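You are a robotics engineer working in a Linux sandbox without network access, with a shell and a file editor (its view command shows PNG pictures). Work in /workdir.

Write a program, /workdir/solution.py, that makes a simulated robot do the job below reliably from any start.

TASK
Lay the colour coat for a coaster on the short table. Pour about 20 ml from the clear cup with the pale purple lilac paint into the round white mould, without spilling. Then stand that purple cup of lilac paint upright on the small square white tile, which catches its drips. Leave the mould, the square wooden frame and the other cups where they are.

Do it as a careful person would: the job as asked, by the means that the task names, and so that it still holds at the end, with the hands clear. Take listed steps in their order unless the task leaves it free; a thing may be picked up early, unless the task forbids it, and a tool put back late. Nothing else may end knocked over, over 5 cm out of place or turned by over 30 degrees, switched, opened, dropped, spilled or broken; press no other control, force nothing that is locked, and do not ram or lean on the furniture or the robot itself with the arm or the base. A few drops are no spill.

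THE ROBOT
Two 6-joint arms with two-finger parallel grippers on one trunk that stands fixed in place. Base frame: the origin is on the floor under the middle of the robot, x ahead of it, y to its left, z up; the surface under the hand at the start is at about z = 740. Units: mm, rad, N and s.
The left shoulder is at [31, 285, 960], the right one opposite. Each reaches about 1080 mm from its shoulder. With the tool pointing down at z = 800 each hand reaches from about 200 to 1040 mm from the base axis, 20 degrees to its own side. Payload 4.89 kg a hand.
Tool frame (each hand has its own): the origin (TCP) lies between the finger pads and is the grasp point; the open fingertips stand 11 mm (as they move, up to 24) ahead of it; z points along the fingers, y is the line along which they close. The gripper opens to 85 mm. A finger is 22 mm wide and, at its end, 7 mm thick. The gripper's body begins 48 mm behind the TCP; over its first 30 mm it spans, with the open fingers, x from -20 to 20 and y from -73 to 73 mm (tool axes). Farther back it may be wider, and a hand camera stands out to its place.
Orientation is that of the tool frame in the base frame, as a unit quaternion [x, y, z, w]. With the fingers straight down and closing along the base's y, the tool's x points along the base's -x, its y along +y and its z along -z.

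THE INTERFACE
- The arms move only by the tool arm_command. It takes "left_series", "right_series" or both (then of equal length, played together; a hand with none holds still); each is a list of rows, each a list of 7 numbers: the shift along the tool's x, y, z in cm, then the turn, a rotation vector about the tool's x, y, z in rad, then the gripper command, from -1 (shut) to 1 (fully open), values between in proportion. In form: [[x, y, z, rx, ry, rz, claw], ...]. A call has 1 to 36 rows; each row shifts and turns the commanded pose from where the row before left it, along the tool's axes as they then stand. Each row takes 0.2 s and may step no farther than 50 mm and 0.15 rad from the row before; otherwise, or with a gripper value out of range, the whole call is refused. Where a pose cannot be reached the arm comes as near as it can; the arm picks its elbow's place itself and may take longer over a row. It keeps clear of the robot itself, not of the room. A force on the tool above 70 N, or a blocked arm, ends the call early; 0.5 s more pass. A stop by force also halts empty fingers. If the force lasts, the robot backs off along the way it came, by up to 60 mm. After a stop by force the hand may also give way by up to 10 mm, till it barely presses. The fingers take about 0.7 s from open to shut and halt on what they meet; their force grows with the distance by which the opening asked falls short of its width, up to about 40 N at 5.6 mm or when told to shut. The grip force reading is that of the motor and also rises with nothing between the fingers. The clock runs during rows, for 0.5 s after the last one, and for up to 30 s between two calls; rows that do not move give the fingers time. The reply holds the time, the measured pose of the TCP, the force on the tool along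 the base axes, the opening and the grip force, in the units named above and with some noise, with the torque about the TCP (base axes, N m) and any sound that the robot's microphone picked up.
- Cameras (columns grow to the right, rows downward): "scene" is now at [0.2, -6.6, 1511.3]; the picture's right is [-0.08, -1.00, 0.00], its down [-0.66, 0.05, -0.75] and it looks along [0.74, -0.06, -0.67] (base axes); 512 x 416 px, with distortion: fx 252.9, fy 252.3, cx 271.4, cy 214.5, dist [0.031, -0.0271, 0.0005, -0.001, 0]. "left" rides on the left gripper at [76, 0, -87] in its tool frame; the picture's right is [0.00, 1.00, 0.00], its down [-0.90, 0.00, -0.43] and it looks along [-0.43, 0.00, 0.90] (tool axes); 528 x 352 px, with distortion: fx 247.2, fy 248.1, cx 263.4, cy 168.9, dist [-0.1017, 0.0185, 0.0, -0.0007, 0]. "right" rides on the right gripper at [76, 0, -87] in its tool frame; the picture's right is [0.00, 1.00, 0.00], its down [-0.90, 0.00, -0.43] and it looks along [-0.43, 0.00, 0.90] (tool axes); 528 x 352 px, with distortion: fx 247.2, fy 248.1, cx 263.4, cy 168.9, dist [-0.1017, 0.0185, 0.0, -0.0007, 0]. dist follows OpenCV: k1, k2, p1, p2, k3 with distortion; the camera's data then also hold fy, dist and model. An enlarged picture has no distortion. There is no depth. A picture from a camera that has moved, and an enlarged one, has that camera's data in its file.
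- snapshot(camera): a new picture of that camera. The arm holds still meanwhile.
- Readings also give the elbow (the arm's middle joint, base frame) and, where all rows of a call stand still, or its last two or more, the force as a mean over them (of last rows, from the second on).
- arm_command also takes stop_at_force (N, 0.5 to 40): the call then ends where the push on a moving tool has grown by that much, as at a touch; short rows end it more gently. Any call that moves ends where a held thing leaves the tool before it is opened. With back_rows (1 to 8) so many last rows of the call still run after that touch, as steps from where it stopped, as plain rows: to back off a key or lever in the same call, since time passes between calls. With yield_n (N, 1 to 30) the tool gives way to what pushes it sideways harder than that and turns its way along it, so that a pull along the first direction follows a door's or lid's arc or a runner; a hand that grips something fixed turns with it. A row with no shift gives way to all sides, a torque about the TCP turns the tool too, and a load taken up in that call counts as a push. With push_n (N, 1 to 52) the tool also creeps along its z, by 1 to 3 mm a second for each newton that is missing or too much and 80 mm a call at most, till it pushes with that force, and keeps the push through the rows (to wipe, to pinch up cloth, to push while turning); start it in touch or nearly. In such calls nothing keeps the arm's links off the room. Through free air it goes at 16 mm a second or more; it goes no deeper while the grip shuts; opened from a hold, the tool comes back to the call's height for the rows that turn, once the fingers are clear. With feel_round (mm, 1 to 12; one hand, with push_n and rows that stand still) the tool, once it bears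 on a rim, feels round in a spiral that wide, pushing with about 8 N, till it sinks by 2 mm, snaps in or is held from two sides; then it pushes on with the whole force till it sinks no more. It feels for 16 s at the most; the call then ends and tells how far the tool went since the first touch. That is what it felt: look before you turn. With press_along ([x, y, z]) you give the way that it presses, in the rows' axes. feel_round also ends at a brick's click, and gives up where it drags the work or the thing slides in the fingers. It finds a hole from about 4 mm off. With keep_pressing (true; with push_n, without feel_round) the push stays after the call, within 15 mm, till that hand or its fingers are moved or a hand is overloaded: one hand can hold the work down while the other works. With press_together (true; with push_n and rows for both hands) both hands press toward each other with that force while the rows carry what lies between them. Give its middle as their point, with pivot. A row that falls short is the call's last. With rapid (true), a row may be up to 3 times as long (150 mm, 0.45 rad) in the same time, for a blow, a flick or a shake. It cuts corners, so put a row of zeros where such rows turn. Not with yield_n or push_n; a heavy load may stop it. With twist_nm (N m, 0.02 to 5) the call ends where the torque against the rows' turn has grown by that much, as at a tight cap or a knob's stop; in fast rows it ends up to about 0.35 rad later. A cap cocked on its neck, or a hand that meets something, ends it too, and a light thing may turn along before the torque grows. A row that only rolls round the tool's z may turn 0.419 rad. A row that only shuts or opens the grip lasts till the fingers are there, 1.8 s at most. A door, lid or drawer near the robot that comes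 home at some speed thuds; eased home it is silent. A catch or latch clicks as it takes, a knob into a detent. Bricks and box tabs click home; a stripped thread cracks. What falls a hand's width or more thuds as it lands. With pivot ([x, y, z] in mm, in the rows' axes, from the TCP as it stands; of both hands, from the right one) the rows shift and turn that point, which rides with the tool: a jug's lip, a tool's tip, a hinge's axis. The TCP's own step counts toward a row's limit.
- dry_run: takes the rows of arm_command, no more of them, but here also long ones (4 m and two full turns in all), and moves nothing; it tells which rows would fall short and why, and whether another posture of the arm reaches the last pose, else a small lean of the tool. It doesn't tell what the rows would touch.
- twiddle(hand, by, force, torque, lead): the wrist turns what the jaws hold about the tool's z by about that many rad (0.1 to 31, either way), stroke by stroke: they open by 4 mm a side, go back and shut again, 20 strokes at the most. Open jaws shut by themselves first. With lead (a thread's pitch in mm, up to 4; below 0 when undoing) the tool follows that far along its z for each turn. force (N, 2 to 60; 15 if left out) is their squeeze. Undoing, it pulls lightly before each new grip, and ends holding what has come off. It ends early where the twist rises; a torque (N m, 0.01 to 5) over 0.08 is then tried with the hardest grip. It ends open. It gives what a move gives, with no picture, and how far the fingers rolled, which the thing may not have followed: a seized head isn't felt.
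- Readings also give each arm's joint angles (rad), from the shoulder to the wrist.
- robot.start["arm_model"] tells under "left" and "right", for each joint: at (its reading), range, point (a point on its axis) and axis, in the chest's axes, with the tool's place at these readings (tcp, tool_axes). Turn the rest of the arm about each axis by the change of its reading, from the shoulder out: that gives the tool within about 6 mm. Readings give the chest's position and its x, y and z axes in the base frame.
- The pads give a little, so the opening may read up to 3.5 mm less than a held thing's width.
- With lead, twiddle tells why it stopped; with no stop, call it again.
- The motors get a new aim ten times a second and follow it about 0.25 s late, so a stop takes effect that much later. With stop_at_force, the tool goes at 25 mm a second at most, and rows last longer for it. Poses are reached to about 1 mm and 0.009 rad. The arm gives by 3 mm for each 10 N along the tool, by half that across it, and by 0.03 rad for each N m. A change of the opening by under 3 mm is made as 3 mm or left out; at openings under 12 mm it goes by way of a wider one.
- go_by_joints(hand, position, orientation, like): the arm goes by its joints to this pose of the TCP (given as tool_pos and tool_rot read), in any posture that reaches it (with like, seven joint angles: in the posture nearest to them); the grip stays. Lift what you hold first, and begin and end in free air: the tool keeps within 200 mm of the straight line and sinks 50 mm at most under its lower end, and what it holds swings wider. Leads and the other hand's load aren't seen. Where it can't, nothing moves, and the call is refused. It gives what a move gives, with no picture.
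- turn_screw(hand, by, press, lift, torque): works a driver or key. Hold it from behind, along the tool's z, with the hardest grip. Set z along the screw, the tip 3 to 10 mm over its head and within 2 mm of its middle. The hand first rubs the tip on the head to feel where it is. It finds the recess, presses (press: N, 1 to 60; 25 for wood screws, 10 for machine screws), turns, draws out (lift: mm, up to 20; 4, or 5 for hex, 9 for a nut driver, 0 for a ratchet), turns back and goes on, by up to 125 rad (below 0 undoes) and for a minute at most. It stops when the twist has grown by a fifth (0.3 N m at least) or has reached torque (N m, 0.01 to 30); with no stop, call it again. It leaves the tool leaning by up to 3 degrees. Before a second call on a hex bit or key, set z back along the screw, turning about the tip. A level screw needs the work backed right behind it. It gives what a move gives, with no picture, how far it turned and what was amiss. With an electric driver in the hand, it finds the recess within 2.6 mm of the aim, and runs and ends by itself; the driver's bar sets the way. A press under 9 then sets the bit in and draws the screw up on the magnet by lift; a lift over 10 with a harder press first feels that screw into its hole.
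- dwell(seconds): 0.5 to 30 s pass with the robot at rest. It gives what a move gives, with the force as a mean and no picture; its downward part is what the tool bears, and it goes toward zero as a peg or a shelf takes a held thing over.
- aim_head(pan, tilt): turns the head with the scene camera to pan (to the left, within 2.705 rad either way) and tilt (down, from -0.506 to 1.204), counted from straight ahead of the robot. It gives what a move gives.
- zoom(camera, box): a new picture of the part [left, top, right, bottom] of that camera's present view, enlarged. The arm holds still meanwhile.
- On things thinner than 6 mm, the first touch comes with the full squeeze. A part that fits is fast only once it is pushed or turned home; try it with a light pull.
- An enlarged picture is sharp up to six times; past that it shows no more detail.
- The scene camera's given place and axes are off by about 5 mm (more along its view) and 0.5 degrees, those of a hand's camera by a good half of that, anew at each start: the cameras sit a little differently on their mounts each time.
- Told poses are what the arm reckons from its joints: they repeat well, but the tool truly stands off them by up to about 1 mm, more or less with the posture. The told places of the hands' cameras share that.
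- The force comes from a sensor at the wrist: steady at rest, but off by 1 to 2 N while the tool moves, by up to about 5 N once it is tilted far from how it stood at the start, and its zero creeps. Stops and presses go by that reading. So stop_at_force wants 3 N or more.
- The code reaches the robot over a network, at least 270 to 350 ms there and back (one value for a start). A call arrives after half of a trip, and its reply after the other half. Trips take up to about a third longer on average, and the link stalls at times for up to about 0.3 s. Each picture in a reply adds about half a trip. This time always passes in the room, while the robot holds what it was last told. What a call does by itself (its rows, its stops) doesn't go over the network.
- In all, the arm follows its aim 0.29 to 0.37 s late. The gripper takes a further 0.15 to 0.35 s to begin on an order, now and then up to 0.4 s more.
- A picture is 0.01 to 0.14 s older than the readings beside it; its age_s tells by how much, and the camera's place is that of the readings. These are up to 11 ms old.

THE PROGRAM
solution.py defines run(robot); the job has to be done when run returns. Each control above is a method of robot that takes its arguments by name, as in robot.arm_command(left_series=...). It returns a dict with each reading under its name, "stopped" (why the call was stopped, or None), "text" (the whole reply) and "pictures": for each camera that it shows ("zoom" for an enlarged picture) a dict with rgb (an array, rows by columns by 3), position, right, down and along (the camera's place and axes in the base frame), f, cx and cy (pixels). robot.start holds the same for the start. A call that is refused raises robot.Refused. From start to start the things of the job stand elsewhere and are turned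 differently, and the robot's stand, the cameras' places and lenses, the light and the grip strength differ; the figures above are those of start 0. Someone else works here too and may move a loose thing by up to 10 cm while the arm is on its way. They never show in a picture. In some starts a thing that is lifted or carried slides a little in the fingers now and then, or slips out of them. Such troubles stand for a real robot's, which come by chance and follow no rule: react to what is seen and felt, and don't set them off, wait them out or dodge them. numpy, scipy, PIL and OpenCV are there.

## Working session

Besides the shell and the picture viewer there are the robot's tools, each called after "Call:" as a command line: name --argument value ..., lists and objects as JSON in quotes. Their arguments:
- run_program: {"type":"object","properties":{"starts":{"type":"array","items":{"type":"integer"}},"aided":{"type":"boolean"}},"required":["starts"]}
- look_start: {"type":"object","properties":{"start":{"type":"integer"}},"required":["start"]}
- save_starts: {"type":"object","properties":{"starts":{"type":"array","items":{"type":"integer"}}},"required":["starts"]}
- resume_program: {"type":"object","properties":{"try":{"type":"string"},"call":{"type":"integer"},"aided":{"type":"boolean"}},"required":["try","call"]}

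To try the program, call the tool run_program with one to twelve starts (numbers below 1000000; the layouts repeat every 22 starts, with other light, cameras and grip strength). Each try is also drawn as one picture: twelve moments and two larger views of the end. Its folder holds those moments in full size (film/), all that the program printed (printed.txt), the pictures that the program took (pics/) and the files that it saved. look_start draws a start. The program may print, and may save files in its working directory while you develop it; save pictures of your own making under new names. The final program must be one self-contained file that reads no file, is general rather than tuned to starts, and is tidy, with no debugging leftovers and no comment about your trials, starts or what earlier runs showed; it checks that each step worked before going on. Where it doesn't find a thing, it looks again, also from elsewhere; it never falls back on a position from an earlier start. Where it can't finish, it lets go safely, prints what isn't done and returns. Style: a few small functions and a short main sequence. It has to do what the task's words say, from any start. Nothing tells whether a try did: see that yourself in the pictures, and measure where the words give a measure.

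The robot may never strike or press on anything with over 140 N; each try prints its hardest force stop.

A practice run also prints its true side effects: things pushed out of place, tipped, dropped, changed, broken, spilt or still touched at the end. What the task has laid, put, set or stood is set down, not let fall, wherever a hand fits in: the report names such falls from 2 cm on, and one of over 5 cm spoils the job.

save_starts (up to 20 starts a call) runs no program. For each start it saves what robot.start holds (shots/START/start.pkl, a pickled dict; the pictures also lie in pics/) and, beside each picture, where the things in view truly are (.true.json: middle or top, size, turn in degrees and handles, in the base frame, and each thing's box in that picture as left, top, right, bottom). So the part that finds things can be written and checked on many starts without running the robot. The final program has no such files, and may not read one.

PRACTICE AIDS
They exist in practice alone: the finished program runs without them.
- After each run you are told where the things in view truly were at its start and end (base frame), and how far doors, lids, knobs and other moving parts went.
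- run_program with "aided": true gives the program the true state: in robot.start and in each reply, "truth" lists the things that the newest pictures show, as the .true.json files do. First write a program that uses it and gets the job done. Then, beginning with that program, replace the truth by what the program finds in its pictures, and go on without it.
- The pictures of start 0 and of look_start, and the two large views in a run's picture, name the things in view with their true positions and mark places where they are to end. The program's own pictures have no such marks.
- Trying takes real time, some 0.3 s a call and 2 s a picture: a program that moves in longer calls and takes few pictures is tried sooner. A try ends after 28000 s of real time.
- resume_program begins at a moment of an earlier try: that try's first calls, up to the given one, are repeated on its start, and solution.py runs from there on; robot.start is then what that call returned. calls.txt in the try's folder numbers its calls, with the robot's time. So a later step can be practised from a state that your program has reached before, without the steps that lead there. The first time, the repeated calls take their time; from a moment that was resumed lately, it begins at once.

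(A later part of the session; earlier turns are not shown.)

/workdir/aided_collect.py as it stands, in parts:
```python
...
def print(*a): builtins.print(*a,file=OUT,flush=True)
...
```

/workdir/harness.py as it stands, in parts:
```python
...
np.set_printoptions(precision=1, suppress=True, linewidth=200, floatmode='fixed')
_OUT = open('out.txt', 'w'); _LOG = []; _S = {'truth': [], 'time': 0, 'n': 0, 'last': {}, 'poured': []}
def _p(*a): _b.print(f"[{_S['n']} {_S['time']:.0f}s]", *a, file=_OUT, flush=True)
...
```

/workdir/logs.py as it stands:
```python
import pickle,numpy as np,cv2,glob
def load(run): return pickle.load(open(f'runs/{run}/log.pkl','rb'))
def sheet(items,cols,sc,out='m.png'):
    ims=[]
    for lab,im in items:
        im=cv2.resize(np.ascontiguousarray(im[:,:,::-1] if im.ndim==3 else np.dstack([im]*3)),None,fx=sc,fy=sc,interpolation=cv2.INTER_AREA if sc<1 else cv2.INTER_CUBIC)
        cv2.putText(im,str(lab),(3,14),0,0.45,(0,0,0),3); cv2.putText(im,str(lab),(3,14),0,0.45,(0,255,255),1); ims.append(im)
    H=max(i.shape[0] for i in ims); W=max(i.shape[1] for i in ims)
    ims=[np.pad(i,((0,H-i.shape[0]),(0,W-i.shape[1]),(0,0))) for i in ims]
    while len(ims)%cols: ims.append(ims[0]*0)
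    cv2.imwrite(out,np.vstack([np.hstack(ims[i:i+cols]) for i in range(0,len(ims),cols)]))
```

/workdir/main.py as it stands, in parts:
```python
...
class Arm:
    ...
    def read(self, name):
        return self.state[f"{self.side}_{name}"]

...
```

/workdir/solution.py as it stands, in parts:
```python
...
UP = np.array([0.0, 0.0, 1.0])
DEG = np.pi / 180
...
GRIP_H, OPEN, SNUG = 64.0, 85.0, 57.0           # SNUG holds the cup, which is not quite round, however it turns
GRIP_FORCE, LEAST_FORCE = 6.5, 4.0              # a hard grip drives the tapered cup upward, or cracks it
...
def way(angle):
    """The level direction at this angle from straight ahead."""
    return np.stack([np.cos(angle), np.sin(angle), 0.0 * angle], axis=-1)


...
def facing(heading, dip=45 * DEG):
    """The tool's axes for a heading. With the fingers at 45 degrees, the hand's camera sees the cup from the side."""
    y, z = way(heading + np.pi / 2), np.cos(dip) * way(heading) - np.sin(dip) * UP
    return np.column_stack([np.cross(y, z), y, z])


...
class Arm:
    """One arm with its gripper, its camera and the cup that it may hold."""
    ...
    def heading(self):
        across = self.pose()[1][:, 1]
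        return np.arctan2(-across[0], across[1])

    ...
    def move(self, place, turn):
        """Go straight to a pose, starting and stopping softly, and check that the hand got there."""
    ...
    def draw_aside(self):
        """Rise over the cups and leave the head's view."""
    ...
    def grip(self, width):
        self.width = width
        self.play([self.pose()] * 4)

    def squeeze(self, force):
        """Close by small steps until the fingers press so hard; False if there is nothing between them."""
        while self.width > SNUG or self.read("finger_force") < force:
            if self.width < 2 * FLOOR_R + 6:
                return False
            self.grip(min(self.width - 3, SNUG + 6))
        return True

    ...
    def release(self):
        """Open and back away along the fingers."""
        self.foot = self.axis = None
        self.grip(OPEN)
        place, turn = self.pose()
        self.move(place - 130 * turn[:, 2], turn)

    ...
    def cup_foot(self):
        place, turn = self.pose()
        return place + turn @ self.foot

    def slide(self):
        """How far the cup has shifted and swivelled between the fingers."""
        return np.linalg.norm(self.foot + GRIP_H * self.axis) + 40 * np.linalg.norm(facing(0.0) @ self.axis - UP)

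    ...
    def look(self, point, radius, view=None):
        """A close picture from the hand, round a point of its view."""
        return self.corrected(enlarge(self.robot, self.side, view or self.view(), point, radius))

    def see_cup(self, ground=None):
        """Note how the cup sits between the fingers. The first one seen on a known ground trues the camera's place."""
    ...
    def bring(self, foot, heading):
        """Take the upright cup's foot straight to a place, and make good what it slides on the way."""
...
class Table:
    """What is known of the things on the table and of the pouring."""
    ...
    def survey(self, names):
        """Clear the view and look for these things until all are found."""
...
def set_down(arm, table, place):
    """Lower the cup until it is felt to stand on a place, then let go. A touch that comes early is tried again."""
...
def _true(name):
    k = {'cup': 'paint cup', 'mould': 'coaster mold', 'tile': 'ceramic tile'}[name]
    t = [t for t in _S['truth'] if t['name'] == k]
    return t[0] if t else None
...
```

View /workdir/runs/026_start55/film.png

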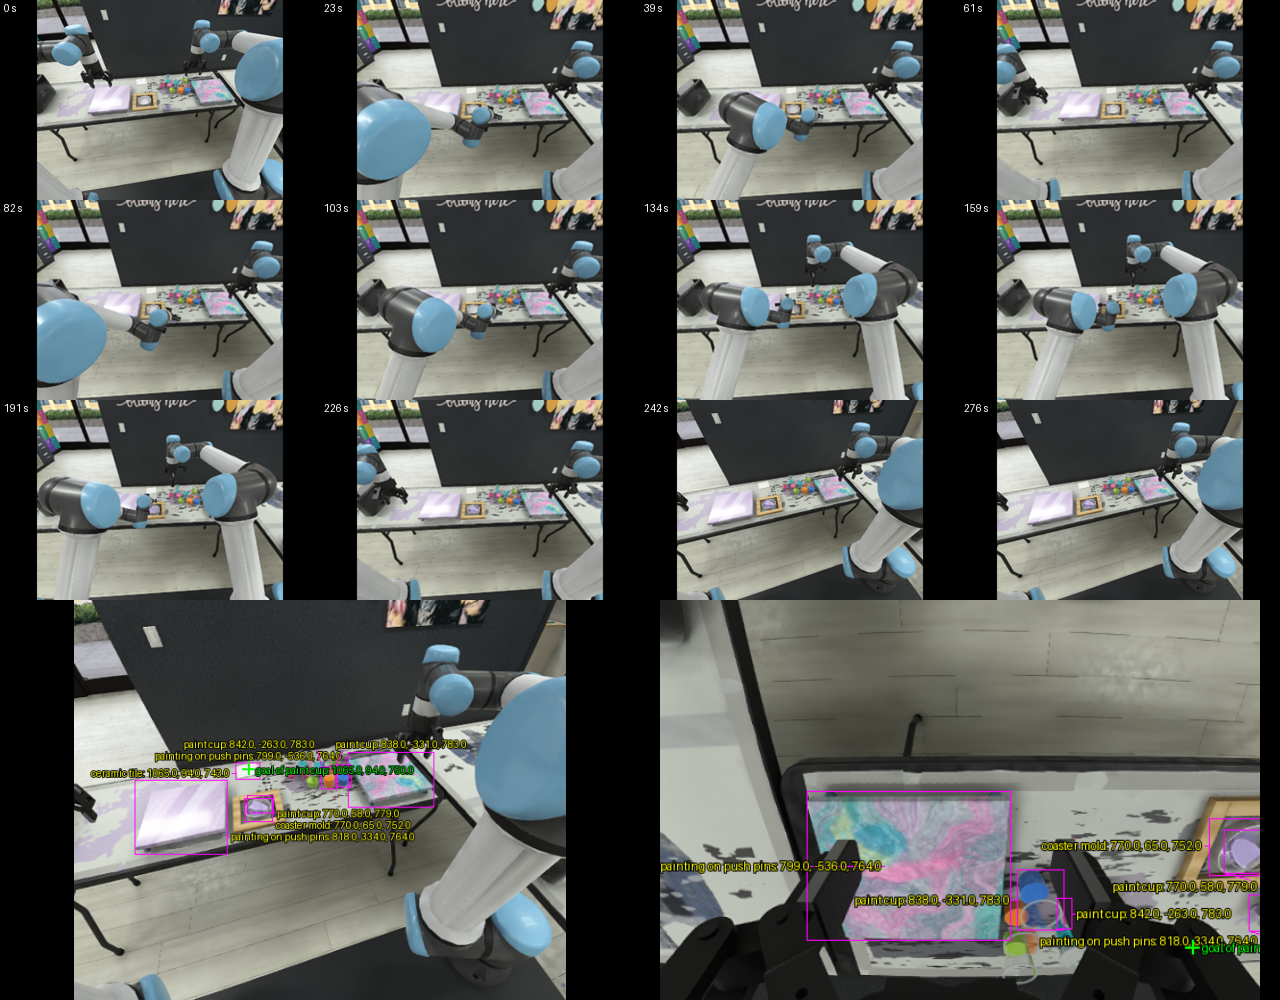

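```bash
cd /workdir; ls runs | wc -l; grep -l "held thing left" runs/*/out.txt runs/*/printed.txt 2>/dev/null; grep -B2 -A1 "held thing left" runs/*/out.txt | cut -c1-190 | head -80; sed -n 325,356p main.py
```

```text
72
runs/008_start9/out.txt
runs/010_start6/out.txt
runs/011_start22/out.txt
runs/011_start24/out.txt
runs/011_start31/out.txt
runs/011_start38/out.txt
runs/011_start39/out.txt
runs/011_start40/out.txt
runs/022_start39/out.txt
runs/024_start39/out.txt
runs/026_start45/out.txt
runs/026_start52/out.txt
runs/026_start55/out.txt
runs/008_start9/out.txt-[52 131s] find tile [1040.4  -50.0  745.6   -0.0] q 0.56 2nd 0.44 true [1040.0, -49.0, 743.0]
runs/008_start9/out.txt-[56 139s] find tile [1066.0 -136.2  753.1    0.0] q 0.51 2nd 0.41 true [1040.0, -49.0, 743.0]
runs/008_start9/out.txt:[59 148s] STOPPED stopped in row 7 (right hand): the held thing left the tool; the commanded pose is now the measured one
runs/008_start9/out.txt-[69 165s] find cup [1034.4 -139.6  750.0   25.5] q 0.41 2nd 0.39 true [1052.0, -147.0, 767.0]
--
runs/010_start6/out.txt-[27 48s] held [4.4 2.4 0.5] [2.7 0.4] h 23.41 V 36.6 q 0.57 60.0 62.4 5.9 ([752.0, 86.0, 856.0], 1)
runs/010_start6/out.txt-[28 48s] measure left 36.6 level 1.2 puddle 0.0
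runs/010_start6/out.txt:[30 63s] STOPPED stopped in row 22 (left hand): the held thing left the tool; the commanded pose is now the measured one
runs/010_start6/out.txt-[34 73s] find mould [774.0  66.9 763.3   2.0] q 0.75 2nd 0.18 true [770.0, 65.0, 752.0]
--
runs/011_start22/out.txt-[11 20s] find cup [ 728.4 -301.6  741.3   27.7] q 0.81 2nd 0.00 true [730.0, -301.0, 783.0]
runs/011_start22/out.txt-[14 23s] find cup [ 729.4 -301.7  740.5   28.4] q 0.80 2nd 0.00 true [730.0, -301.0, 783.0]
runs/011_start22/out.txt:[16 29s] STOPPED stopped in row 4 (right hand): the held thing left the tool; the commanded pose is now the measured one
runs/011_start22/out.txt-[19 31s] held [-1.0 -0.8  1.9] [1.0 0.5] h 26.53 V 42.3 q 0.58 57.0 60.0 10.9 ([730.0, -301.0, 783.0], 0)
--
runs/011_start24/out.txt-[90 135s] held [13.1  0.8  6.1] [10.1  0.9] h 13.63 V 19.7 q 0.51 54.0 56.0 4.8 ([982.0, 130.0, 835.0], 7)
runs/011_start24/out.txt-[92 135s] find tile [1021.8  128.1  745.5    1.2] q 0.76 2nd 0.34 true [1024.0, 128.0, 743.0]
runs/011_start24/out.txt:[94 143s] STOPPED stopped in row 4 (left hand): the held thing left the tool; the commanded pose is now the measured one
runs/011_start24/out.txt-[95 144s] STOPPED stopped in row 3 (left hand): the force on the tool changed by as much as was asked; the commanded pose now lies on the row's line, as far along as
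--
runs/011_start31/out.txt-[11 21s] find cup [ 767.0 -153.9  743.6   27.4] q 0.80 2nd 0.00 true [766.0, -151.0, 783.0]
runs/011_start31/out.txt-[14 25s] find cup [ 766.5 -153.9  744.4   26.9] q 0.74 2nd 0.00 true [766.0, -151.0, 783.0]
runs/011_start31/out.txt:[16 30s] STOPPED stopped in row 4 (right hand): the held thing left the tool; the commanded pose is now the measured one
runs/011_start31/out.txt-[19 33s] held [-1.3 -3.1  2.1] [ 1.0 -0.3] h 27.81 V 44.7 q 0.56 57.0 60.0 8.4 ([767.0, -154.0, 783.0], 0)
--
runs/011_start38/out.txt-[14 26s] find cup [ 658.4 -179.1  739.2   26.4] q 0.82 2nd 0.00 true [660.0, -178.0, 783.0]
runs/011_start38/out.txt-[17 30s] find cup [ 658.6 -179.4  738.8   26.4] q 0.79 2nd 0.00 true [660.0, -178.0, 783.0]
runs/011_start38/out.txt:[19 36s] STOPPED stopped in row 4 (left hand): the held thing left the tool; the commanded pose is now the measured one
runs/011_start38/out.txt-[22 38s] held [ 4.3 -0.7 -1.6] [0.5 0.3] h 26.72 V 42.7 q 0.59 57.0 59.5 8.3 ([660.0, -178.0, 783.0], 0)
--
runs/011_start39/out.txt-[27 51s] held [ 6.8 -0.3 -1.0] [3.3 0.3] h 25.78 V 40.9 q 0.56 60.0 61.2 3.3 ([754.0, 52.0, 854.0], 3)
runs/011_start39/out.txt-[28 51s] measure left 40.9 level 1.8 puddle 0.0
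runs/011_start39/out.txt:[29 60s] STOPPED stopped in row 18 (left hand): the held thing left the tool; the commanded pose is now the measured one
runs/011_start39/out.txt-[40 82s] find cup [770.6  51.5 750.6  27.6] q 0.58 2nd 0.28 true [773.0, 38.0, 787.0]
--
runs/011_start40/out.txt-[11 23s] find cup [ 790.3 -247.5  738.9   29.0] q 0.78 2nd 0.00 true [789.0, -247.0, 783.0]
runs/011_start40/out.txt-[14 26s] find cup [ 789.9 -247.6  739.5   29.1] q 0.74 2nd 0.00 true [789.0, -247.0, 783.0]
runs/011_start40/out.txt:[16 33s] STOPPED stopped in row 4 (left hand): the held thing left the tool; the commanded pose is now the measured one
runs/011_start40/out.txt-[19 35s] held [ 1.8 -0.4  0.2] [ 0.5 -0.4] h 28.30 V 45.6 q 0.48 57.0 60.5 10.2 ([789.0, -247.0, 783.0], 0)
--
runs/022_start39/out.txt-[134 243s] find cup [973.7  81.2 746.9  15.5] q 0.69 2nd 0.00 true [972.0, 81.0, 789.0]
runs/022_start39/out.txt-[139 251s] held [-6.0  0.4  5.7] [ 0.6 -0.4] h 15.60 V 21.0 q 0.42 57.0 62.3 9.8 ([973.0, 80.0, 790.0], 0)
runs/022_start39/out.txt:[141 258s] STOPPED stopped in row 5 (left hand): the held thing left the tool; the commanded pose is now the measured one
runs/022_start39/out.txt-[146 268s] survey ['cup', 'mould', 'tile']
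--
runs/024_start39/out.txt-[16 32s] find cup [ 719.2 -272.2  743.4   25.0] q 0.76 2nd 0.00 true [721.0, -273.0, 783.0]
runs/024_start39/out.txt-[19 35s] find cup [ 721.9 -273.3  740.7   26.8] q 0.74 2nd 0.00 true [721.0, -273.0, 783.0]
runs/024_start39/out.txt:[20 39s] STOPPED row 4 (left hand): the held thing left the tool; 
runs/024_start39/out.txt-[23 43s] held [ 1.2 -0.3 -1.0] [ 0.6 -0.2] V 38.6 q 0.51 (61.9, 13.1) ([721.0, -273.0, 783.0], 0)
--
runs/026_start45/out.txt-[94 146s] held [10.3  2.8  1.5] [ 8.0 -0.2] V 16.6 q 0.51 (58.3, 4.3) ([1015.0, 60.0, 832.0], 3)
runs/026_start45/out.txt-[96 150s] held [10.8  3.2  1.0] [ 8.0 -0.4] V 16.4 q 0.52 (58.3, 4.0) ([1016.0, 61.0, 815.0], 3)
runs/026_start45/out.txt:[97 155s] STOPPED row 13 (left hand): the held thing left the tool;
runs/026_start45/out.txt-[97 155s] down left [1013.8   63.9  748.2] [1013.4   63.5  747.0] True [0.0, -0.2, 1.2]
--
runs/026_start52/out.txt-[79 112s] flow 78.7 18.9(-0,-1) 6.6 79
runs/026_start52/out.txt-[81 113s] flow 78.7 19.6(-0,-1) 7.3 78
runs/026_start52/out.txt:[82 120s] STOPPED row 26 (left hand): the held thing left the tool;
runs/026_start52/out.txt-[86 128s] held [11.9 -2.2 10.0] [3.8 0.3] V 14.7 q 0.53 (56.0, 7.3) ([756.0, 91.0, 862.0], 2)
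--
runs/026_start55/out.txt-[13 27s] find cup [ 655.8 -115.1  737.8   29.6] q 0.84 2nd 0.00 true [655.0, -115.0, 783.0]
runs/026_start55/out.txt-[16 30s] find cup [ 654.8 -114.7  738.8   29.1] q 0.80 2nd 0.00 true [655.0, -115.0, 783.0]
runs/026_start55/out.txt:[18 37s] STOPPED row 4 (left hand): the held thing left the tool; 
runs/026_start55/out.txt-[20 39s] held [ 4.3  0.5 -1.2] [1.1 0.3] V 42.7 q 0.52 (59.7, 10.7) ([655.0, -115.0, 783.0], 0)
runs/026_start55/out.txt:[21 44s] STOPPED row 6 (left hand): the held thing left the tool; 
runs/026_start55/out.txt-[37 70s] find cup [632.2 -97.3 750.7  27.6] q 0.64 2nd 0.42 true [643.0, -104.0, 783.0]
--
runs/026_start55/out.txt-[119 191s] find mould [769.8  63.9 769.0   3.9] q 0.75 2nd 0.00 true [770.0, 65.0, 752.0]
runs/026_start55/out.txt-[120 191s] measure left 20.0 level 22.7 puddle 20.0
runs/026_start55/out.txt:[123 202s] STOPPED row 11 (left hand): the held thing left the tool;
runs/026_start55/out.txt-[139 228s] find cup [ 698.2 -459.7  729.9    9.0] q 0.39 2nd 0.34 true [770.0, 58.0, 779.0]
        self.keep_hold()
        return not stop

    def move(self, place, turn):
        """Go straight to a pose, starting and stopping softly, and check that the hand got there."""
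        stride, twist = (45, 0.13) if self.foot is None else (18, 0.08)
        for _ in range(3):
            start, start_turn = self.pose()
            spin = Rotation.from_matrix(start_turn.T @ turn).as_rotvec()
            rows = 2 + int(np.pi / 2 * max(np.linalg.norm(place - start) / stride, np.linalg.norm(spin) / twist))
            self.follow([(start + (place - start) * s, start_turn @ rotation(spin * s)) for s in eased(rows)])
            if np.linalg.norm(self.pose()[0] - place) < 6:
                return
        raise Unfinished(f"the {self.side} hand could not get to {place.round()}")

    def draw_aside(self):
        """Rise over the cups and leave the head's view."""
        place, turn = self.pose()
        if self.foot is None:
            self.move(np.r_[place[:2], max(place[2], OVER_CUPS_Z + GRIP_H)], turn)
            self.move(np.array([550.0, 460.0 * self.sign, 1050.0]), facing(0.0, 90 * DEG))
        else:
            self.bring(np.r_[self.cup_foot()[:2], OVER_CUPS_Z], self.heading())
            self.bring(np.array([680.0, 340.0 * self.sign, OVER_CUPS_Z]), 0.0)

    def grip(self, width):
        self.width = width
        self.play([self.pose()] * 4)

    def squeeze(self, force):
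        """Close by small steps until the fingers press so hard; False if there is nothing between them."""
        while self.width > SNUG or self.read("finger_force") < force:
```

```bash
cd /workdir; ls runs/026_start55/pics | tail -30; ls runs/026_start55/film
```

```text
137_left.json
137_left.png
138_zoom.json
138_zoom.png
141_right.json
141_right.png
142_zoom.json
142_zoom.png
143_zoom.json
143_zoom.png
164_scene.json
164_scene.png
165_zoom.json
165_zoom.png
167_scene.json
167_scene.png
168_zoom.json
168_zoom.png
170_scene.json
170_scene.png
171_zoom.json
171_zoom.png
173_left.json
173_left.png
174_zoom.json
174_zoom.png
179_right.json
179_right.png
180_zoom.json
180_zoom.png
00_0s.png
01_23s.png
02_39s.png
03_61s.png
04_82s.png
05_103s.png
06_134s.png
07_159s.png
08_191s.png
09_226s.png
10_242s.png
11_276s.png
```

```bash
cd /workdir; python3 -c "
import logs,re
for r in ['011_start22','011_start31','011_start38','011_start40','024_start39','022_start39','011_start39','011_start24','010_start6','026_start45','026_start52']:
    try: d=logs.load(r)
    except Exception as e: print(r,e); continue
    ns=[int(m.group(1)) for m in re.finditer(r'\[(\d+) \d+s\] STOPPED.*held thing',open('runs/'+r+'/out.txt').read())]
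    print(r,ns)
    for n in ns:
        for g in d['grip'] or []:
            if n-3<=g[0]<=n+3: print('   ','*' if g[0]==n else ' ',g)
"; sed -n 315,326p main.py
```

```text
011_start22 [16]
      (15, 26.6, 'arm_command', 85.2, 0.1, 63.2, 0.0)
    * (16, 28.8, 'arm_command', 85.2, 0.1, 62.1, 0.1)
      (17, 30.7, 'arm_command', 85.2, 0.0, 60.0, 10.9)
011_start31 [16]
      (15, 28.2, 'arm_command', 85.2, 0.0, 63.1, 0.0)
    * (16, 30.4, 'arm_command', 85.2, 0.0, 62.4, 2.0)
      (17, 32.6, 'arm_command', 85.2, 0.1, 60.0, 8.4)
011_start38 [19]
      (18, 33.5, 'arm_command', 63.2, 0.1, 85.1, 0.0)
    * (19, 35.7, 'arm_command', 60.8, 0.1, 85.1, 0.1)
      (20, 37.8, 'arm_command', 59.5, 8.3, 85.1, 0.0)
011_start40 [16]
      (15, 30.0, 'arm_command', 63.2, 0.0, 85.0, 0.1)
    * (16, 32.6, 'arm_command', 68.2, 2.2, 85.0, 0.1)
      (17, 34.6, 'arm_command', 60.5, 10.2, 85.0, 0.0)
024_start39 [20]
      (17, 34.9, 'arm_command', 85.3, 0.2, 85.3, 0.1)
    * (20, 38.9, 'arm_command', 65.2, 0.0, 85.3, 0.0)
      (21, 40.7, 'arm_command', 62.6, 7.3, 85.3, 0.0)
      (22, 42.7, 'arm_command', 61.9, 13.1, 85.3, 0.0)
022_start39 [141]
      (140, 256.4, 'arm_command', 60.8, 8.9, 85.3, 0.2)
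    * (141, 258.2, 'arm_command', 57.6, 0.1, 85.3, 0.0)
      (142, 260.0, 'arm_command', 53.6, 0.2, 85.3, 0.0)
      (143, 261.9, 'arm_command', 50.8, 0.7, 85.3, 0.0)
      (144, 263.7, 'arm_command', 47.9, 0.1, 85.3, 0.0)
011_start39 [29]
    * (29, 59.6, 'arm_command', 60.1, 0.1, 85.3, 0.0)
      (30, 61.5, 'arm_command', 57.2, 0.1, 85.3, 0.2)
      (31, 63.3, 'arm_command', 54.0, 0.1, 85.3, 0.0)
      (32, 65.0, 'arm_command', 51.1, 0.0, 85.3, 0.0)
011_start24 [94]
      (93, 141.5, 'arm_command', 54.7, 3.4, 85.1, 0.0)
    * (94, 143.0, 'arm_command', 60.8, 13.9, 85.1, 0.0)
      (95, 144.4, 'arm_command', 59.3, 12.1, 85.1, 0.1)
      (96, 145.8, 'arm_command', 59.3, 12.2, 85.1, 0.1)
010_start6 [30]
      (29, 57.5, 'arm_command', 62.4, 5.9, 85.3, 0.0)
    * (30, 62.7, 'arm_command', 60.8, 6.9, 85.3, 0.0)
      (31, 68.2, 'arm_command', 60.8, 7.0, 85.3, 0.1)
      (32, 73.3, 'arm_command', 60.8, 7.0, 85.3, 0.1)
026_start45 [97]
      (95, 149.7, 'arm_command', 58.3, 4.0, 85.3, 0.1)
    * (97, 154.9, 'arm_command', 59.9, 7.1, 85.3, 0.1)
      (98, 157.0, 'arm_command', 84.8, 0.1, 85.3, 0.0)
      (99, 159.2, 'arm_command', 84.8, 0.1, 85.3, 0.0)
026_start52 [82]
      (80, 113.4, 'arm_command', 59.5, 7.3, 85.1, 0.0)
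    * (82, 119.9, 'arm_command', 57.6, 1.6, 85.1, 0.0)
      (83, 122.0, 'arm_command', 56.3, 8.4, 85.1, 0.1)
      (84, 123.2, 'arm_command', 56.3, 8.5, 85.1, 0.2)
      (85, 128.3, 'arm_command', 56.0, 7.3, 85.1, 0.0)
            self.state = self.robot.arm_command(**{f"{self.side}_series": rows}, **options)
            if self.state["stopped"]:
                return

    def follow(self, poses):
        """Go through the poses in free air, then renew a slack grip; False if the cup's sliding cut that short."""
        self.play(poses)
        stop = self.state["stopped"]
        if stop and "held thing" not in stop:
            raise Unfinished(f"the {self.side} hand met something ({stop})")
        self.keep_hold()
        return not stop
```

```bash
cd /workdir; cat build.sh; sh build.sh final; awk 'length>120' solution.py | wc -l; wc -l solution.py; python3 -m pyflakes solution.py 2>&1 | head; grep -c DBG solution.py
```

```text
# build.sh dev | final
if [ "$1" = final ]; then grep -v '#DBG' main.py > solution.py; else cat main.py harness.py > solution.py; fi
python3 -m py_compile solution.py && wc -l solution.py
682 solution.py
5
682 solution.py
python3.13: No module named pyflakes
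0
```

Call:
run_program --starts '[101,102,103,104,105,106]'

```text
start 101: the program ran to its end; ended at 195 s after 118 calls; force stops 0; side effects: none; picture: runs/027_start101/film.png
truly, at the start (base frame, mm): paint cup middle [726.0, -257.0, 783.0], turned -167.0 degrees; coaster mold middle [770.0, 65.0, 752.0], turned -90.0 degrees; ceramic tile middle [1031.0, 56.0, 743.0], turned 120.0 degrees; unpinned stretcher frame middle [770.0, 65.0, 749.0], turned -90.0 degrees; painting on push pins middle [818.0, 334.0, 764.0], turned -90.0 degrees; paint cup middle [838.0, -331.0, 783.0], turned 9.0 degrees; paint cup middle [842.0, -263.0, 783.0], turned -25.0 degrees; painting on push pins middle [799.0, -536.0, 764.0], turned -90.0 degrees; paint cup middle [863.0, -189.0, 783.0], turned -141.0 degrees; paint cup middle [913.0, -352.0, 783.0], turned 83.0 degrees
truly, at the end (base frame, mm): paint cup middle [1026.0, 56.0, 790.0], turned -155.0 degrees; coaster mold middle [770.0, 65.0, 752.0], turned -90.0 degrees; ceramic tile middle [1031.0, 56.0, 743.0], turned 120.0 degrees; painting on push pins middle [799.0, -536.0, 764.0], turned -90.0 degrees; painting on push pins middle [818.0, 334.0, 764.0], turned -90.0 degrees; paint cup middle [838.0, -331.0, 783.0], turned 9.0 degrees; paint cup middle [842.0, -263.0, 783.0], turned -25.0 degrees
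Poured about 18.7 ml; the cup stands on the tile.

start 102: the program ran to its end; ended at 183 s after 109 calls; force stops 0; side effects: none; picture: runs/027_start102/film.png
truly, at the start (base frame, mm): paint cup middle [640.0, -192.0, 783.0], turned 173.0 degrees; coaster mold middle [770.0, 65.0, 752.0], turned -90.0 degrees; ceramic tile middle [998.0, 97.0, 743.0], turned -50.0 degrees; painting on push pins middle [818.0, 334.0, 764.0], turned -90.0 degrees; unpinned stretcher frame middle [770.0, 65.0, 749.0], turned -90.0 degrees; paint cup middle [842.0, -263.0, 783.0], turned -25.0 degrees; paint cup middle [838.0, -331.0, 783.0], turned 9.0 degrees; paint cup middle [863.0, -189.0, 783.0], turned -141.0 degrees; paint cup middle [913.0, -352.0, 783.0], turned 83.0 degrees; paint cup middle [933.0, -176.0, 783.0], turned -38.0 degrees
truly, at the end (base frame, mm): paint cup middle [995.0, 97.0, 790.0], turned -159.0 degrees; coaster mold middle [770.0, 65.0, 752.0], turned -90.0 degrees; ceramic tile middle [998.0, 97.0, 743.0], turned -50.0 degrees; painting on push pins middle [799.0, -536.0, 764.0], turned -90.0 degrees; painting on push pins middle [818.0, 334.0, 764.0], turned -90.0 degrees; paint cup middle [838.0, -331.0, 783.0], turned 9.0 degrees; paint cup middle [842.0, -263.0, 783.0], turned -25.0 degrees
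Poured about 19.3 ml; the cup stands on the tile.

start 103: the program ran to its end; ended at 180 s after 107 calls; force stops 0; side effects: none; picture: runs/027_start103/film.png
truly, at the start (base frame, mm): paint cup middle [729.0, -127.0, 783.0], turned 156.0 degrees; coaster mold middle [770.0, 65.0, 752.0], turned -90.0 degrees; ceramic tile middle [1009.0, 38.0, 743.0], turned 179.0 degrees; paint cup middle [838.0, -331.0, 783.0], turned 9.0 degrees; paint cup middle [842.0, -263.0, 783.0], turned -25.0 degrees; painting on push pins middle [818.0, 334.0, 764.0], turned -90.0 degrees; paint cup middle [863.0, -189.0, 783.0], turned -141.0 degrees; paint cup middle [913.0, -352.0, 783.0], turned 83.0 degrees; unpinned stretcher frame middle [770.0, 65.0, 749.0], turned -90.0 degrees; painting on push pins middle [799.0, -536.0, 764.0], turned -90.0 degrees; paint cup middle [933.0, -176.0, 783.0], turned -38.0 degrees; paint cup middle [956.0, -246.0, 783.0], turned -105.0 degrees; paint cup middle [1000.0, -348.0, 783.0], turned 135.0 degrees; paint cup middle [958.0, -105.0, 783.0], turned -163.0 degrees; paint cup middle [1002.0, -172.0, 783.0], turned 14.0 degrees
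truly, at the end (base frame, mm): paint cup middle [1005.0, 38.0, 790.0], turned 175.0 degrees; coaster mold middle [770.0, 65.0, 752.0], turned -90.0 degrees; ceramic tile middle [1009.0, 38.0, 743.0], turned 179.0 degrees; painting on push pins middle [799.0, -536.0, 764.0], turned -90.0 degrees; painting on push pins middle [818.0, 334.0, 764.0], turned -90.0 degrees; paint cup middle [838.0, -331.0, 783.0], turned 9.0 degrees; paint cup middle [842.0, -263.0, 783.0], turned -25.0 degrees
Poured about 20.9 ml; the cup stands on the tile.

start 104: the program ran to its end; ended at 175 s after 113 calls; force stops 0; side effects: none; picture: runs/027_start104/film.png
truly, at the start (base frame, mm): paint cup middle [660.0, -178.0, 783.0], turned -130.0 degrees; coaster mold middle [770.0, 15.0, 752.0], turned -90.0 degrees; ceramic tile middle [995.0, 2.0, 743.0], turned 64.0 degrees; paint cup middle [842.0, -313.0, 783.0], turned -25.0 degrees; paint cup middle [863.0, -239.0, 783.0], turned -141.0 degrees; paint cup middle [838.0, -381.0, 783.0], turned 9.0 degrees; unpinned stretcher frame middle [770.0, 15.0, 749.0], turned -90.0 degrees; paint cup middle [933.0, -226.0, 783.0], turned -38.0 degrees; paint cup middle [913.0, -402.0, 783.0], turned 83.0 degrees; paint cup middle [956.0, -296.0, 783.0], turned -105.0 degrees; paint cup middle [958.0, -155.0, 783.0], turned -163.0 degrees; painting on push pins middle [818.0, 284.0, 764.0], turned -90.0 degrees
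truly, at the end (base frame, mm): paint cup middle [990.0, 2.0, 790.0], turned -136.0 degrees; coaster mold middle [770.0, 15.0, 752.0], turned -90.0 degrees; ceramic tile middle [995.0, 2.0, 743.0], turned 64.0 degrees; painting on push pins middle [799.0, -586.0, 764.0], turned -90.0 degrees; paint cup middle [838.0, -381.0, 783.0], turned 9.0 degrees; painting on push pins middle [818.0, 284.0, 764.0], turned -90.0 degrees; paint cup middle [842.0, -313.0, 783.0], turned -25.0 degrees
Poured about 20.6 ml; the cup stands on the tile.

start 105: the program ran to its end; ended at 177 s after 109 calls; force stops 0; side effects: none; picture: runs/027_start105/film.png
truly, at the start (base frame, mm): paint cup middle [721.0, -273.0, 783.0], turned 134.0 degrees; coaster mold middle [770.0, 15.0, 752.0], turned -90.0 degrees; ceramic tile middle [985.0, 48.0, 743.0], turned 0.0 degrees; paint cup middle [838.0, -381.0, 783.0], turned 9.0 degrees; paint cup middle [842.0, -313.0, 783.0], turned -25.0 degrees; painting on push pins middle [799.0, -586.0, 764.0], turned -90.0 degrees; paint cup middle [863.0, -239.0, 783.0], turned -141.0 degrees; paint cup middle [913.0, -402.0, 783.0], turned 83.0 degrees; painting on push pins middle [818.0, 284.0, 764.0], turned -90.0 degrees; paint cup middle [956.0, -296.0, 783.0], turned -105.0 degrees; paint cup middle [933.0, -226.0, 783.0], turned -38.0 degrees
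truly, at the end (base frame, mm): paint cup middle [981.0, 48.0, 790.0], turned 160.0 degrees; coaster mold middle [770.0, 15.0, 752.0], turned -90.0 degrees; ceramic tile middle [985.0, 48.0, 743.0], turned 0.0 degrees; painting on push pins middle [799.0, -586.0, 764.0], turned -90.0 degrees; paint cup middle [838.0, -381.0, 783.0], turned 9.0 degrees; painting on push pins middle [818.0, 284.0, 764.0], turned -90.0 degrees; paint cup middle [842.0, -313.0, 783.0], turned -25.0 degrees
Poured about 19.9 ml; the cup stands on the tile.

start 106: the program ran to its end; ended at 182 s after 111 calls; force stops 0; side effects: none; picture: runs/027_start106/film.png
truly, at the start (base frame, mm): paint cup middle [789.0, -247.0, 783.0], turned 45.0 degrees; coaster mold middle [820.0, 65.0, 752.0], turned -90.0 degrees; ceramic tile middle [1024.0, 76.0, 743.0], turned 84.0 degrees; paint cup middle [888.0, -331.0, 783.0], turned 9.0 degrees; paint cup middle [892.0, -263.0, 783.0], turned -25.0 degrees; painting on push pins middle [849.0, -536.0, 764.0], turned -90.0 degrees; paint cup middle [913.0, -189.0, 783.0], turned -141.0 degrees; paint cup middle [963.0, -352.0, 783.0], turned 83.0 degrees; painting on push pins middle [868.0, 333.0, 764.0], turned -90.0 degrees; paint cup middle [1006.0, -246.0, 783.0], turned -105.0 degrees; paint cup middle [983.0, -176.0, 783.0], turned -38.0 degrees; unpinned stretcher frame middle [820.0, 65.0, 749.0], turned -90.0 degrees
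truly, at the end (base frame, mm): paint cup middle [1019.0, 76.0, 790.0], turned 69.0 degrees; coaster mold middle [820.0, 65.0, 752.0], turned -90.0 degrees; ceramic tile middle [1024.0, 76.0, 743.0], turned 84.0 degrees; painting on push pins middle [849.0, -536.0, 764.0], turned -90.0 degrees; painting on push pins middle [868.0, 333.0, 764.0], turned -90.0 degrees; paint cup middle [888.0, -331.0, 783.0], turned 9.0 degrees
Poured about 20.3 ml; the cup stands on the tile.
```

```bash
cd /workdir; python3 -c "
import logs
d=logs.load('026_start55')
for e in d['log'][-6:]:
    print(e['n'],e['cam'],[t for t in e['truth'] if t['name']=='paint cup'][:1])
print([t for t in d['log'][1]['truth'] if 'frame' in t['name'] or 'mold' in t['name']])
"; cat t_blind.py; cat runs/027_start101/calls.txt | tail -25; ls runs/026_start55/pics | tail -4
```

```text
144 scene [{'name': 'paint cup', 'centre': [770.0, 58.0, 779.0], 'size': [66.0, 63.0, 85.0], 'yaw': -168.0, 'tilt': 69, 'foot_top_z': [725.0, 833.0]}]
145 zoom [{'name': 'paint cup', 'centre': [770.0, 58.0, 779.0], 'size': [66.0, 63.0, 85.0], 'yaw': -168.0, 'tilt': 69, 'foot_top_z': [725.0, 833.0]}]
147 left [{'name': 'paint cup', 'centre': [770.0, 58.0, 779.0], 'size': [66.0, 63.0, 85.0], 'yaw': -168.0, 'tilt': 69, 'foot_top_z': [725.0, 833.0]}]
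148 zoom [{'name': 'paint cup', 'centre': [770.0, 58.0, 779.0], 'size': [66.0, 63.0, 85.0], 'yaw': -168.0, 'tilt': 69, 'foot_top_z': [725.0, 833.0]}]
152 right [{'name': 'paint cup', 'centre': [770.0, 58.0, 779.0], 'size': [66.0, 63.0, 85.0], 'yaw': -168.0, 'tilt': 69, 'foot_top_z': [725.0, 833.0]}]
153 zoom [{'name': 'paint cup', 'centre': [770.0, 58.0, 779.0], 'size': [66.0, 63.0, 85.0], 'yaw': -168.0, 'tilt': 69, 'foot_top_z': [725.0, 833.0]}]
[{'name': 'coaster mold', 'centre': [770.0, 65.0, 752.0], 'size': [110.0, 107.0, 24.0], 'yaw': -90.0, 'tilt': 0, 'foot_top_z': [740.0, 764.0]}]
_spot = Table.spot
def _sp(self, pic, name, near, span):
    if pic['position'][2] > 1400: return False
    return _spot(self, pic, name, near, span)
Table.spot = _sp
_rp = run_paint
def run_paint(arm, mould, puddle, goal, tilt, steepest):
    arm.move(*pouring_pose(arm, mould, 0.0)); tip_to(arm, mould, tilt)
    raise Unfinished('test')
94 141.0 s zoom
95 141.7 s zoom
96 143.3 s arm_command
97 148.3 s arm_command
98 154.5 s arm_command
99 154.9 s snapshot
100 158.4 s arm_command
101 158.8 s snapshot
102 160.8 s snapshot
103 161.3 s zoom
104 164.4 s arm_command
105 164.8 s snapshot
106 166.8 s snapshot
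107 167.4 s zoom
108 170.4 s arm_command
109 170.8 s snapshot
110 174.1 s arm_command
111 174.4 s snapshot
112 180.2 s arm_command
113 182.4 s arm_command
114 184.6 s arm_command
115 184.9 s snapshot
116 185.4 s zoom
117 189.3 s arm_command
118 194.5 s arm_command
179_right.json
179_right.png
180_zoom.json
180_zoom.png
```

View /workdir/runs/026_start55/pics/180_zoom.png

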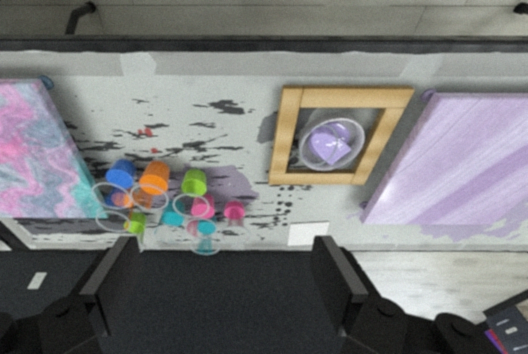

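```bash
cd /workdir; grep -c . runs/027_start101/calls.txt; python3 - <<'E'
import json,glob
for f in sorted(glob.glob('runs/027_start101/pics/*_left.json'))[-6:]:
    print(f,json.load(open(f)).get('position'))
E
cat > t_drop.py <<'E'

import os as _os
def _run(robot):
    rng=np.random.default_rng(int.from_bytes(_os.urandom(4),'little'))
    arms=[Arm(robot,'left'),Arm(robot,'right')]; table=Table(robot,arms); arm=arms[0]
    mould=np.array([770,65,764.]); table.places={'mould':mould,'tile':np.array([1031,56,747.])}; table.cups=np.zeros((0,3)); table.full=40
    arm.width=57; arm.see_cup(); arms[1].draw_aside()
    for k in range(10):
        d=rng.uniform(-100,100); s=rng.uniform(-25,25); H=HEIGHT
        p=np.r_[mould[0]+d,mould[1]+s,H]
        arm.bring(np.r_[arm.cup_foot()[:2],max(H,785)],arm.heading()); arm.bring(p,0.0)
        arm.grip(72); arm.release(); pic=arm.look(p,90); t=_true('cup')
        _b.print(f'H {H} at {d:.0f},{s:.0f} r {np.hypot(d,s):.0f} ->',np.array(t['centre'])-[770,65,740],t['tilt'])
        if t['tilt']>12:
            table.survey(['mould'])
            for a in arms:
                a.move(np.array(t['centre'])+[0,0,170],facing(0,80*DEG)); a.look(np.array(t['centre']),90); a.draw_aside()
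            return
        c=np.array(t['centre'])-42.5*UP; turn=facing(0.0)
        arm.move(c+GRIP_H*UP-130*turn[:,2],turn); arm.move(c+GRIP_H*UP,turn); arm.squeeze(GRIP_FORCE); arm.see_cup()
E
sh build.sh dev; cat t_drop.py >> solution.py; echo "HEIGHT=778" >> solution.py
```

```text
118
runs/027_start101/pics/123_left.json [917.2, 118.7, 855.1]
runs/027_start101/pics/126_left.json [873.3, 85.6, 856.0]
runs/027_start101/pics/127_left.json [873.3, 85.7, 856.1]
runs/027_start101/pics/131_left.json [911.4, 77.1, 855.9]
runs/027_start101/pics/133_left.json [912.2, 78.0, 838.4]
runs/027_start101/pics/138_left.json [818.8, 95.3, 902.3]
742 solution.py
```

Call:
resume_program --try "027_start101" --call 95 --aided true

```text
start 101: the program crashed; ended at 143 s after 1 calls; force stops 0; side effects: cup lilac is still touched; picture: runs/028_start101/film.png
truly, at the start (base frame, mm): paint cup middle [726.0, -257.0, 783.0], turned -167.0 degrees; coaster mold middle [770.0, 65.0, 752.0], turned -90.0 degrees; ceramic tile middle [1031.0, 56.0, 743.0], turned 120.0 degrees; unpinned stretcher frame middle [770.0, 65.0, 749.0], turned -90.0 degrees; painting on push pins middle [818.0, 334.0, 764.0], turned -90.0 degrees; paint cup middle [838.0, -331.0, 783.0], turned 9.0 degrees; paint cup middle [842.0, -263.0, 783.0], turned -25.0 degrees; painting on push pins middle [799.0, -536.0, 764.0], turned -90.0 degrees; paint cup middle [863.0, -189.0, 783.0], turned -141.0 degrees; paint cup middle [913.0, -352.0, 783.0], turned 83.0 degrees
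truly, at the end (base frame, mm): paint cup middle [746.0, 90.0, 856.0], turned -143.0 degrees; coaster mold middle [770.0, 65.0, 752.0], turned -90.0 degrees; ceramic tile middle [1031.0, 56.0, 743.0], turned 120.0 degrees; unpinned stretcher frame middle [770.0, 65.0, 749.0], turned -90.0 degrees; painting on push pins middle [818.0, 334.0, 764.0], turned -90.0 degrees; paint cup middle [863.0, -189.0, 783.0], turned -141.0 degrees; paint cup middle [958.0, -105.0, 783.0], turned -163.0 degrees; paint cup middle [933.0, -176.0, 783.0], turned -38.0 degrees; paint cup middle [842.0, -263.0, 783.0], turned -25.0 degrees; paint cup middle [956.0, -246.0, 783.0], turned -105.0 degrees; paint cup middle [1002.0, -172.0, 783.0], turned 14.0 degrees; paint cup middle [838.0, -331.0, 783.0], turned 9.0 degrees; paint cup middle [913.0, -352.0, 783.0], turned 83.0 degrees; paint cup middle [1000.0, -348.0, 783.0], turned 135.0 degrees

Traceback (most recent call last):
  File "solution.py", line 739, in run
    try: _run(_Spy(robot))
         ~~~~^^^^^^^^^^^^^
  File "solution.py", line 749, in _run
    arm.width=57; arm.see_cup(); arms[1].draw_aside()
                  ~~~~~~~~~~~^^
  File "solution.py", line 405, in see_cup
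    foot, axis, self.paint = find_held_cup(pic, place, turn)
                             ~~~~~~~~~~~~~^^^^^^^^^^^^^^^^^^
  File "solution.py", line 236, in find_held_cup
    dbg("held", fit, quality, pic, cup_outline(pic["position"], *cups(fit[None]), fit[5:]))  #DBG
    ~~~^^^^^^^^^^^^^^^^^^^^^^^^^^^^^^^^^^^^^^^^^^^^^^^^^^^^^^^^^^^^^^^^^^^^^^^^^^^^^^^^^^^^
  File "solution.py", line 722, in dbg
    x, q, whole, o = a; t = _true('cup'); g = _S['grip'][-1]
                                              ~~^^^^^^^^
KeyError: 'grip'
```

```bash
cd /workdir; sed -i "s/_S = {'truth': \[\],/_S = {'grip': [(0, 0, '', 0, 0, 0, 0)], 'truth': [],/" harness.py; sh build.sh dev; cat t_drop.py >> solution.py; echo "HEIGHT=778" >> solution.py
```

```text
742 solution.py
```

Call:
resume_program --try "027_start101" --call 95 --aided true

```text
start 101: the program ran to its end; ended at 261 s after 59 calls; force stops 0; side effects: none; picture: runs/029_start101/film.png
truly, at the start (base frame, mm): paint cup middle [726.0, -257.0, 783.0], turned -167.0 degrees; coaster mold middle [770.0, 65.0, 752.0], turned -90.0 degrees; ceramic tile middle [1031.0, 56.0, 743.0], turned 120.0 degrees; unpinned stretcher frame middle [770.0, 65.0, 749.0], turned -90.0 degrees; painting on push pins middle [818.0, 334.0, 764.0], turned -90.0 degrees; paint cup middle [838.0, -331.0, 783.0], turned 9.0 degrees; paint cup middle [842.0, -263.0, 783.0], turned -25.0 degrees; painting on push pins middle [799.0, -536.0, 764.0], turned -90.0 degrees; paint cup middle [863.0, -189.0, 783.0], turned -141.0 degrees; paint cup middle [913.0, -352.0, 783.0], turned 83.0 degrees
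truly, at the end (base frame, mm): paint cup middle [835.0, 78.0, 805.0], turned -141.0 degrees; coaster mold middle [770.0, 65.0, 752.0], turned -90.0 degrees; ceramic tile middle [1031.0, 56.0, 743.0], turned 120.0 degrees; painting on push pins middle [799.0, -536.0, 764.0], turned -90.0 degrees; painting on push pins middle [818.0, 334.0, 764.0], turned -90.0 degrees; paint cup middle [838.0, -331.0, 783.0], turned 9.0 degrees; paint cup middle [842.0, -263.0, 783.0], turned -25.0 degrees
H 778 at 3,-17 r 17 -> [ -3.0 -11.0  47.0] 0
H 778 at 26,6 r 27 -> [21.0 10.0 47.0] 0
H 778 at 57,8 r 57 -> [65.0 13.0 65.0] 18
```

```bash
cd /workdir; cat > t_drop.py <<'E'

import os as _os
def _run(robot):
    rng=np.random.default_rng(int.from_bytes(_os.urandom(4),'little'))
    arms=[Arm(robot,'left'),Arm(robot,'right')]; table=Table(robot,arms); arm=arms[0]
    mould=np.array([770,65,764.]); table.places={'mould':mould,'tile':np.array([1031,56,747.])}; table.cups=np.zeros((0,3)); table.full=40
    arm.width=57; arm.see_cup(); arms[1].draw_aside()
    for k in range(14):
        r=rng.uniform(28,115); a=rng.uniform(-1.9,0.6); H=HEIGHT
        p=np.r_[(mould+r*way(a))[:2],H]
        arm.bring(np.r_[arm.cup_foot()[:2],max(H,785)],arm.heading()); arm.bring(p,0.0)
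        arm.grip(72); arm.release(); pic=arm.look(p,90); t=_true('cup')
        _b.print(f'H {H} r {r:.0f} at',(p-mould)[:2].round(),'->',(np.array(t['centre'])-[770,65,740]),t['tilt'])
        c=np.array(t['centre'])
        if t['tilt']>12:
            table.survey(['mould'])
            for hand in arms:
                hand.move(c+[-60,0,170],facing(0,70*DEG)); hand.look(c,90); hand.draw_aside()
        if t['tilt']>30: return
        c=c-42.5*UP; turn=facing(0.0)
        arm.move(c+GRIP_H*UP-130*turn[:,2],turn); arm.move(c+GRIP_H*UP,turn)
        if not (arm.squeeze(GRIP_FORCE) and arm.see_cup()): _b.print('regrip failed'); return
        if arm.slide()>12:
            _b.print('   slide',round(arm.slide()))
            spot=np.array([640,-60,740.]); set_down(arm,table,spot); arm.look(spot,90); c=np.array(_true('cup')['centre'])-42.5*UP
            arm.move(c+GRIP_H*UP-130*turn[:,2],turn); arm.move(c+GRIP_H*UP,turn); arm.squeeze(GRIP_FORCE); arm.see_cup()
E
sh build.sh dev; cat t_drop.py >> solution.py; echo "HEIGHT=778" >> solution.py
```

```text
742 solution.py
```

Call:
resume_program --try "027_start101" --call 95 --aided true

```text
start 101: the program ran to its end; ended at 317 s after 89 calls; force stops 0; side effects: cup lilac tipped; picture: runs/030_start101/film.png
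truly, at the start (base frame, mm): paint cup middle [726.0, -257.0, 783.0], turned -167.0 degrees; coaster mold middle [770.0, 65.0, 752.0], turned -90.0 degrees; ceramic tile middle [1031.0, 56.0, 743.0], turned 120.0 degrees; unpinned stretcher frame middle [770.0, 65.0, 749.0], turned -90.0 degrees; painting on push pins middle [818.0, 334.0, 764.0], turned -90.0 degrees; paint cup middle [838.0, -331.0, 783.0], turned 9.0 degrees; paint cup middle [842.0, -263.0, 783.0], turned -25.0 degrees; painting on push pins middle [799.0, -536.0, 764.0], turned -90.0 degrees; paint cup middle [863.0, -189.0, 783.0], turned -141.0 degrees; paint cup middle [913.0, -352.0, 783.0], turned 83.0 degrees
truly, at the end (base frame, mm): paint cup middle [754.0, 69.0, 781.0], turned -111.0 degrees; coaster mold middle [770.0, 65.0, 752.0], turned -90.0 degrees; ceramic tile middle [1031.0, 56.0, 743.0], turned 120.0 degrees; painting on push pins middle [799.0, -536.0, 764.0], turned -90.0 degrees; painting on push pins middle [818.0, 334.0, 764.0], turned -90.0 degrees; paint cup middle [838.0, -331.0, 783.0], turned 9.0 degrees; paint cup middle [842.0, -263.0, 783.0], turned -25.0 degrees
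H 778 r 33 at [32.0 -4.0] -> [26.0  0.0 47.0] 0
H 778 r 102 at [ 51.0 -89.0] -> [ 47.0 -83.0  61.0] 0
H 778 r 104 at [ 52.0 -90.0] -> [ 48.0 -86.0  61.0] 0
H 778 r 92 at [ 32.0 -87.0] -> [ 28.0 -83.0  61.0] 0
H 778 r 33 at [31.0 11.0] -> [-16.0   4.0  41.0] 64
```

```bash
cd /workdir; echo "HEIGHT=812" >> solution.py
```

```text
(no output)
```

Call:
resume_program --try "027_start101" --call 95 --aided true

```text
start 101: the program ran to its end; ended at 232 s after 44 calls; force stops 0; side effects: cup lilac tipped; picture: runs/031_start101/film.png
truly, at the start (base frame, mm): paint cup middle [726.0, -257.0, 783.0], turned -167.0 degrees; coaster mold middle [770.0, 65.0, 752.0], turned -90.0 degrees; ceramic tile middle [1031.0, 56.0, 743.0], turned 120.0 degrees; unpinned stretcher frame middle [770.0, 65.0, 749.0], turned -90.0 degrees; painting on push pins middle [818.0, 334.0, 764.0], turned -90.0 degrees; paint cup middle [838.0, -331.0, 783.0], turned 9.0 degrees; paint cup middle [842.0, -263.0, 783.0], turned -25.0 degrees; painting on push pins middle [799.0, -536.0, 764.0], turned -90.0 degrees; paint cup middle [863.0, -189.0, 783.0], turned -141.0 degrees; paint cup middle [913.0, -352.0, 783.0], turned 83.0 degrees
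truly, at the end (base frame, mm): paint cup middle [762.0, 66.0, 780.0], turned -113.0 degrees; coaster mold middle [770.0, 65.0, 752.0], turned -90.0 degrees; ceramic tile middle [1031.0, 56.0, 743.0], turned 120.0 degrees; painting on push pins middle [799.0, -536.0, 764.0], turned -90.0 degrees; painting on push pins middle [818.0, 334.0, 764.0], turned -90.0 degrees; paint cup middle [838.0, -331.0, 783.0], turned 9.0 degrees; paint cup middle [842.0, -263.0, 783.0], turned -25.0 degrees
H 812 r 57 at [ 47.0 -32.0] -> [ 42.0 -26.0  67.0] 0
H 812 r 46 at [43.0 17.0] -> [-8.0  1.0 40.0] 68
```

```bash
cd /workdir; python3 - <<'E'
import logs,cv2,numpy as np
rows=[]
for r in ['029_start101','030_start101','031_start101']:
    d=logs.load(r); L=[e for e in d['log'] if e['cam']=='zoom']
    sel=[L[-4],L[-2],L[-1]]
    rows.append(np.hstack([cv2.resize(e['pic']['rgb'],(480,320)) for e in sel]))
cv2.imwrite('m.png',np.vstack(rows)[:,:,::-1])
E
```

```text
(no output)
```

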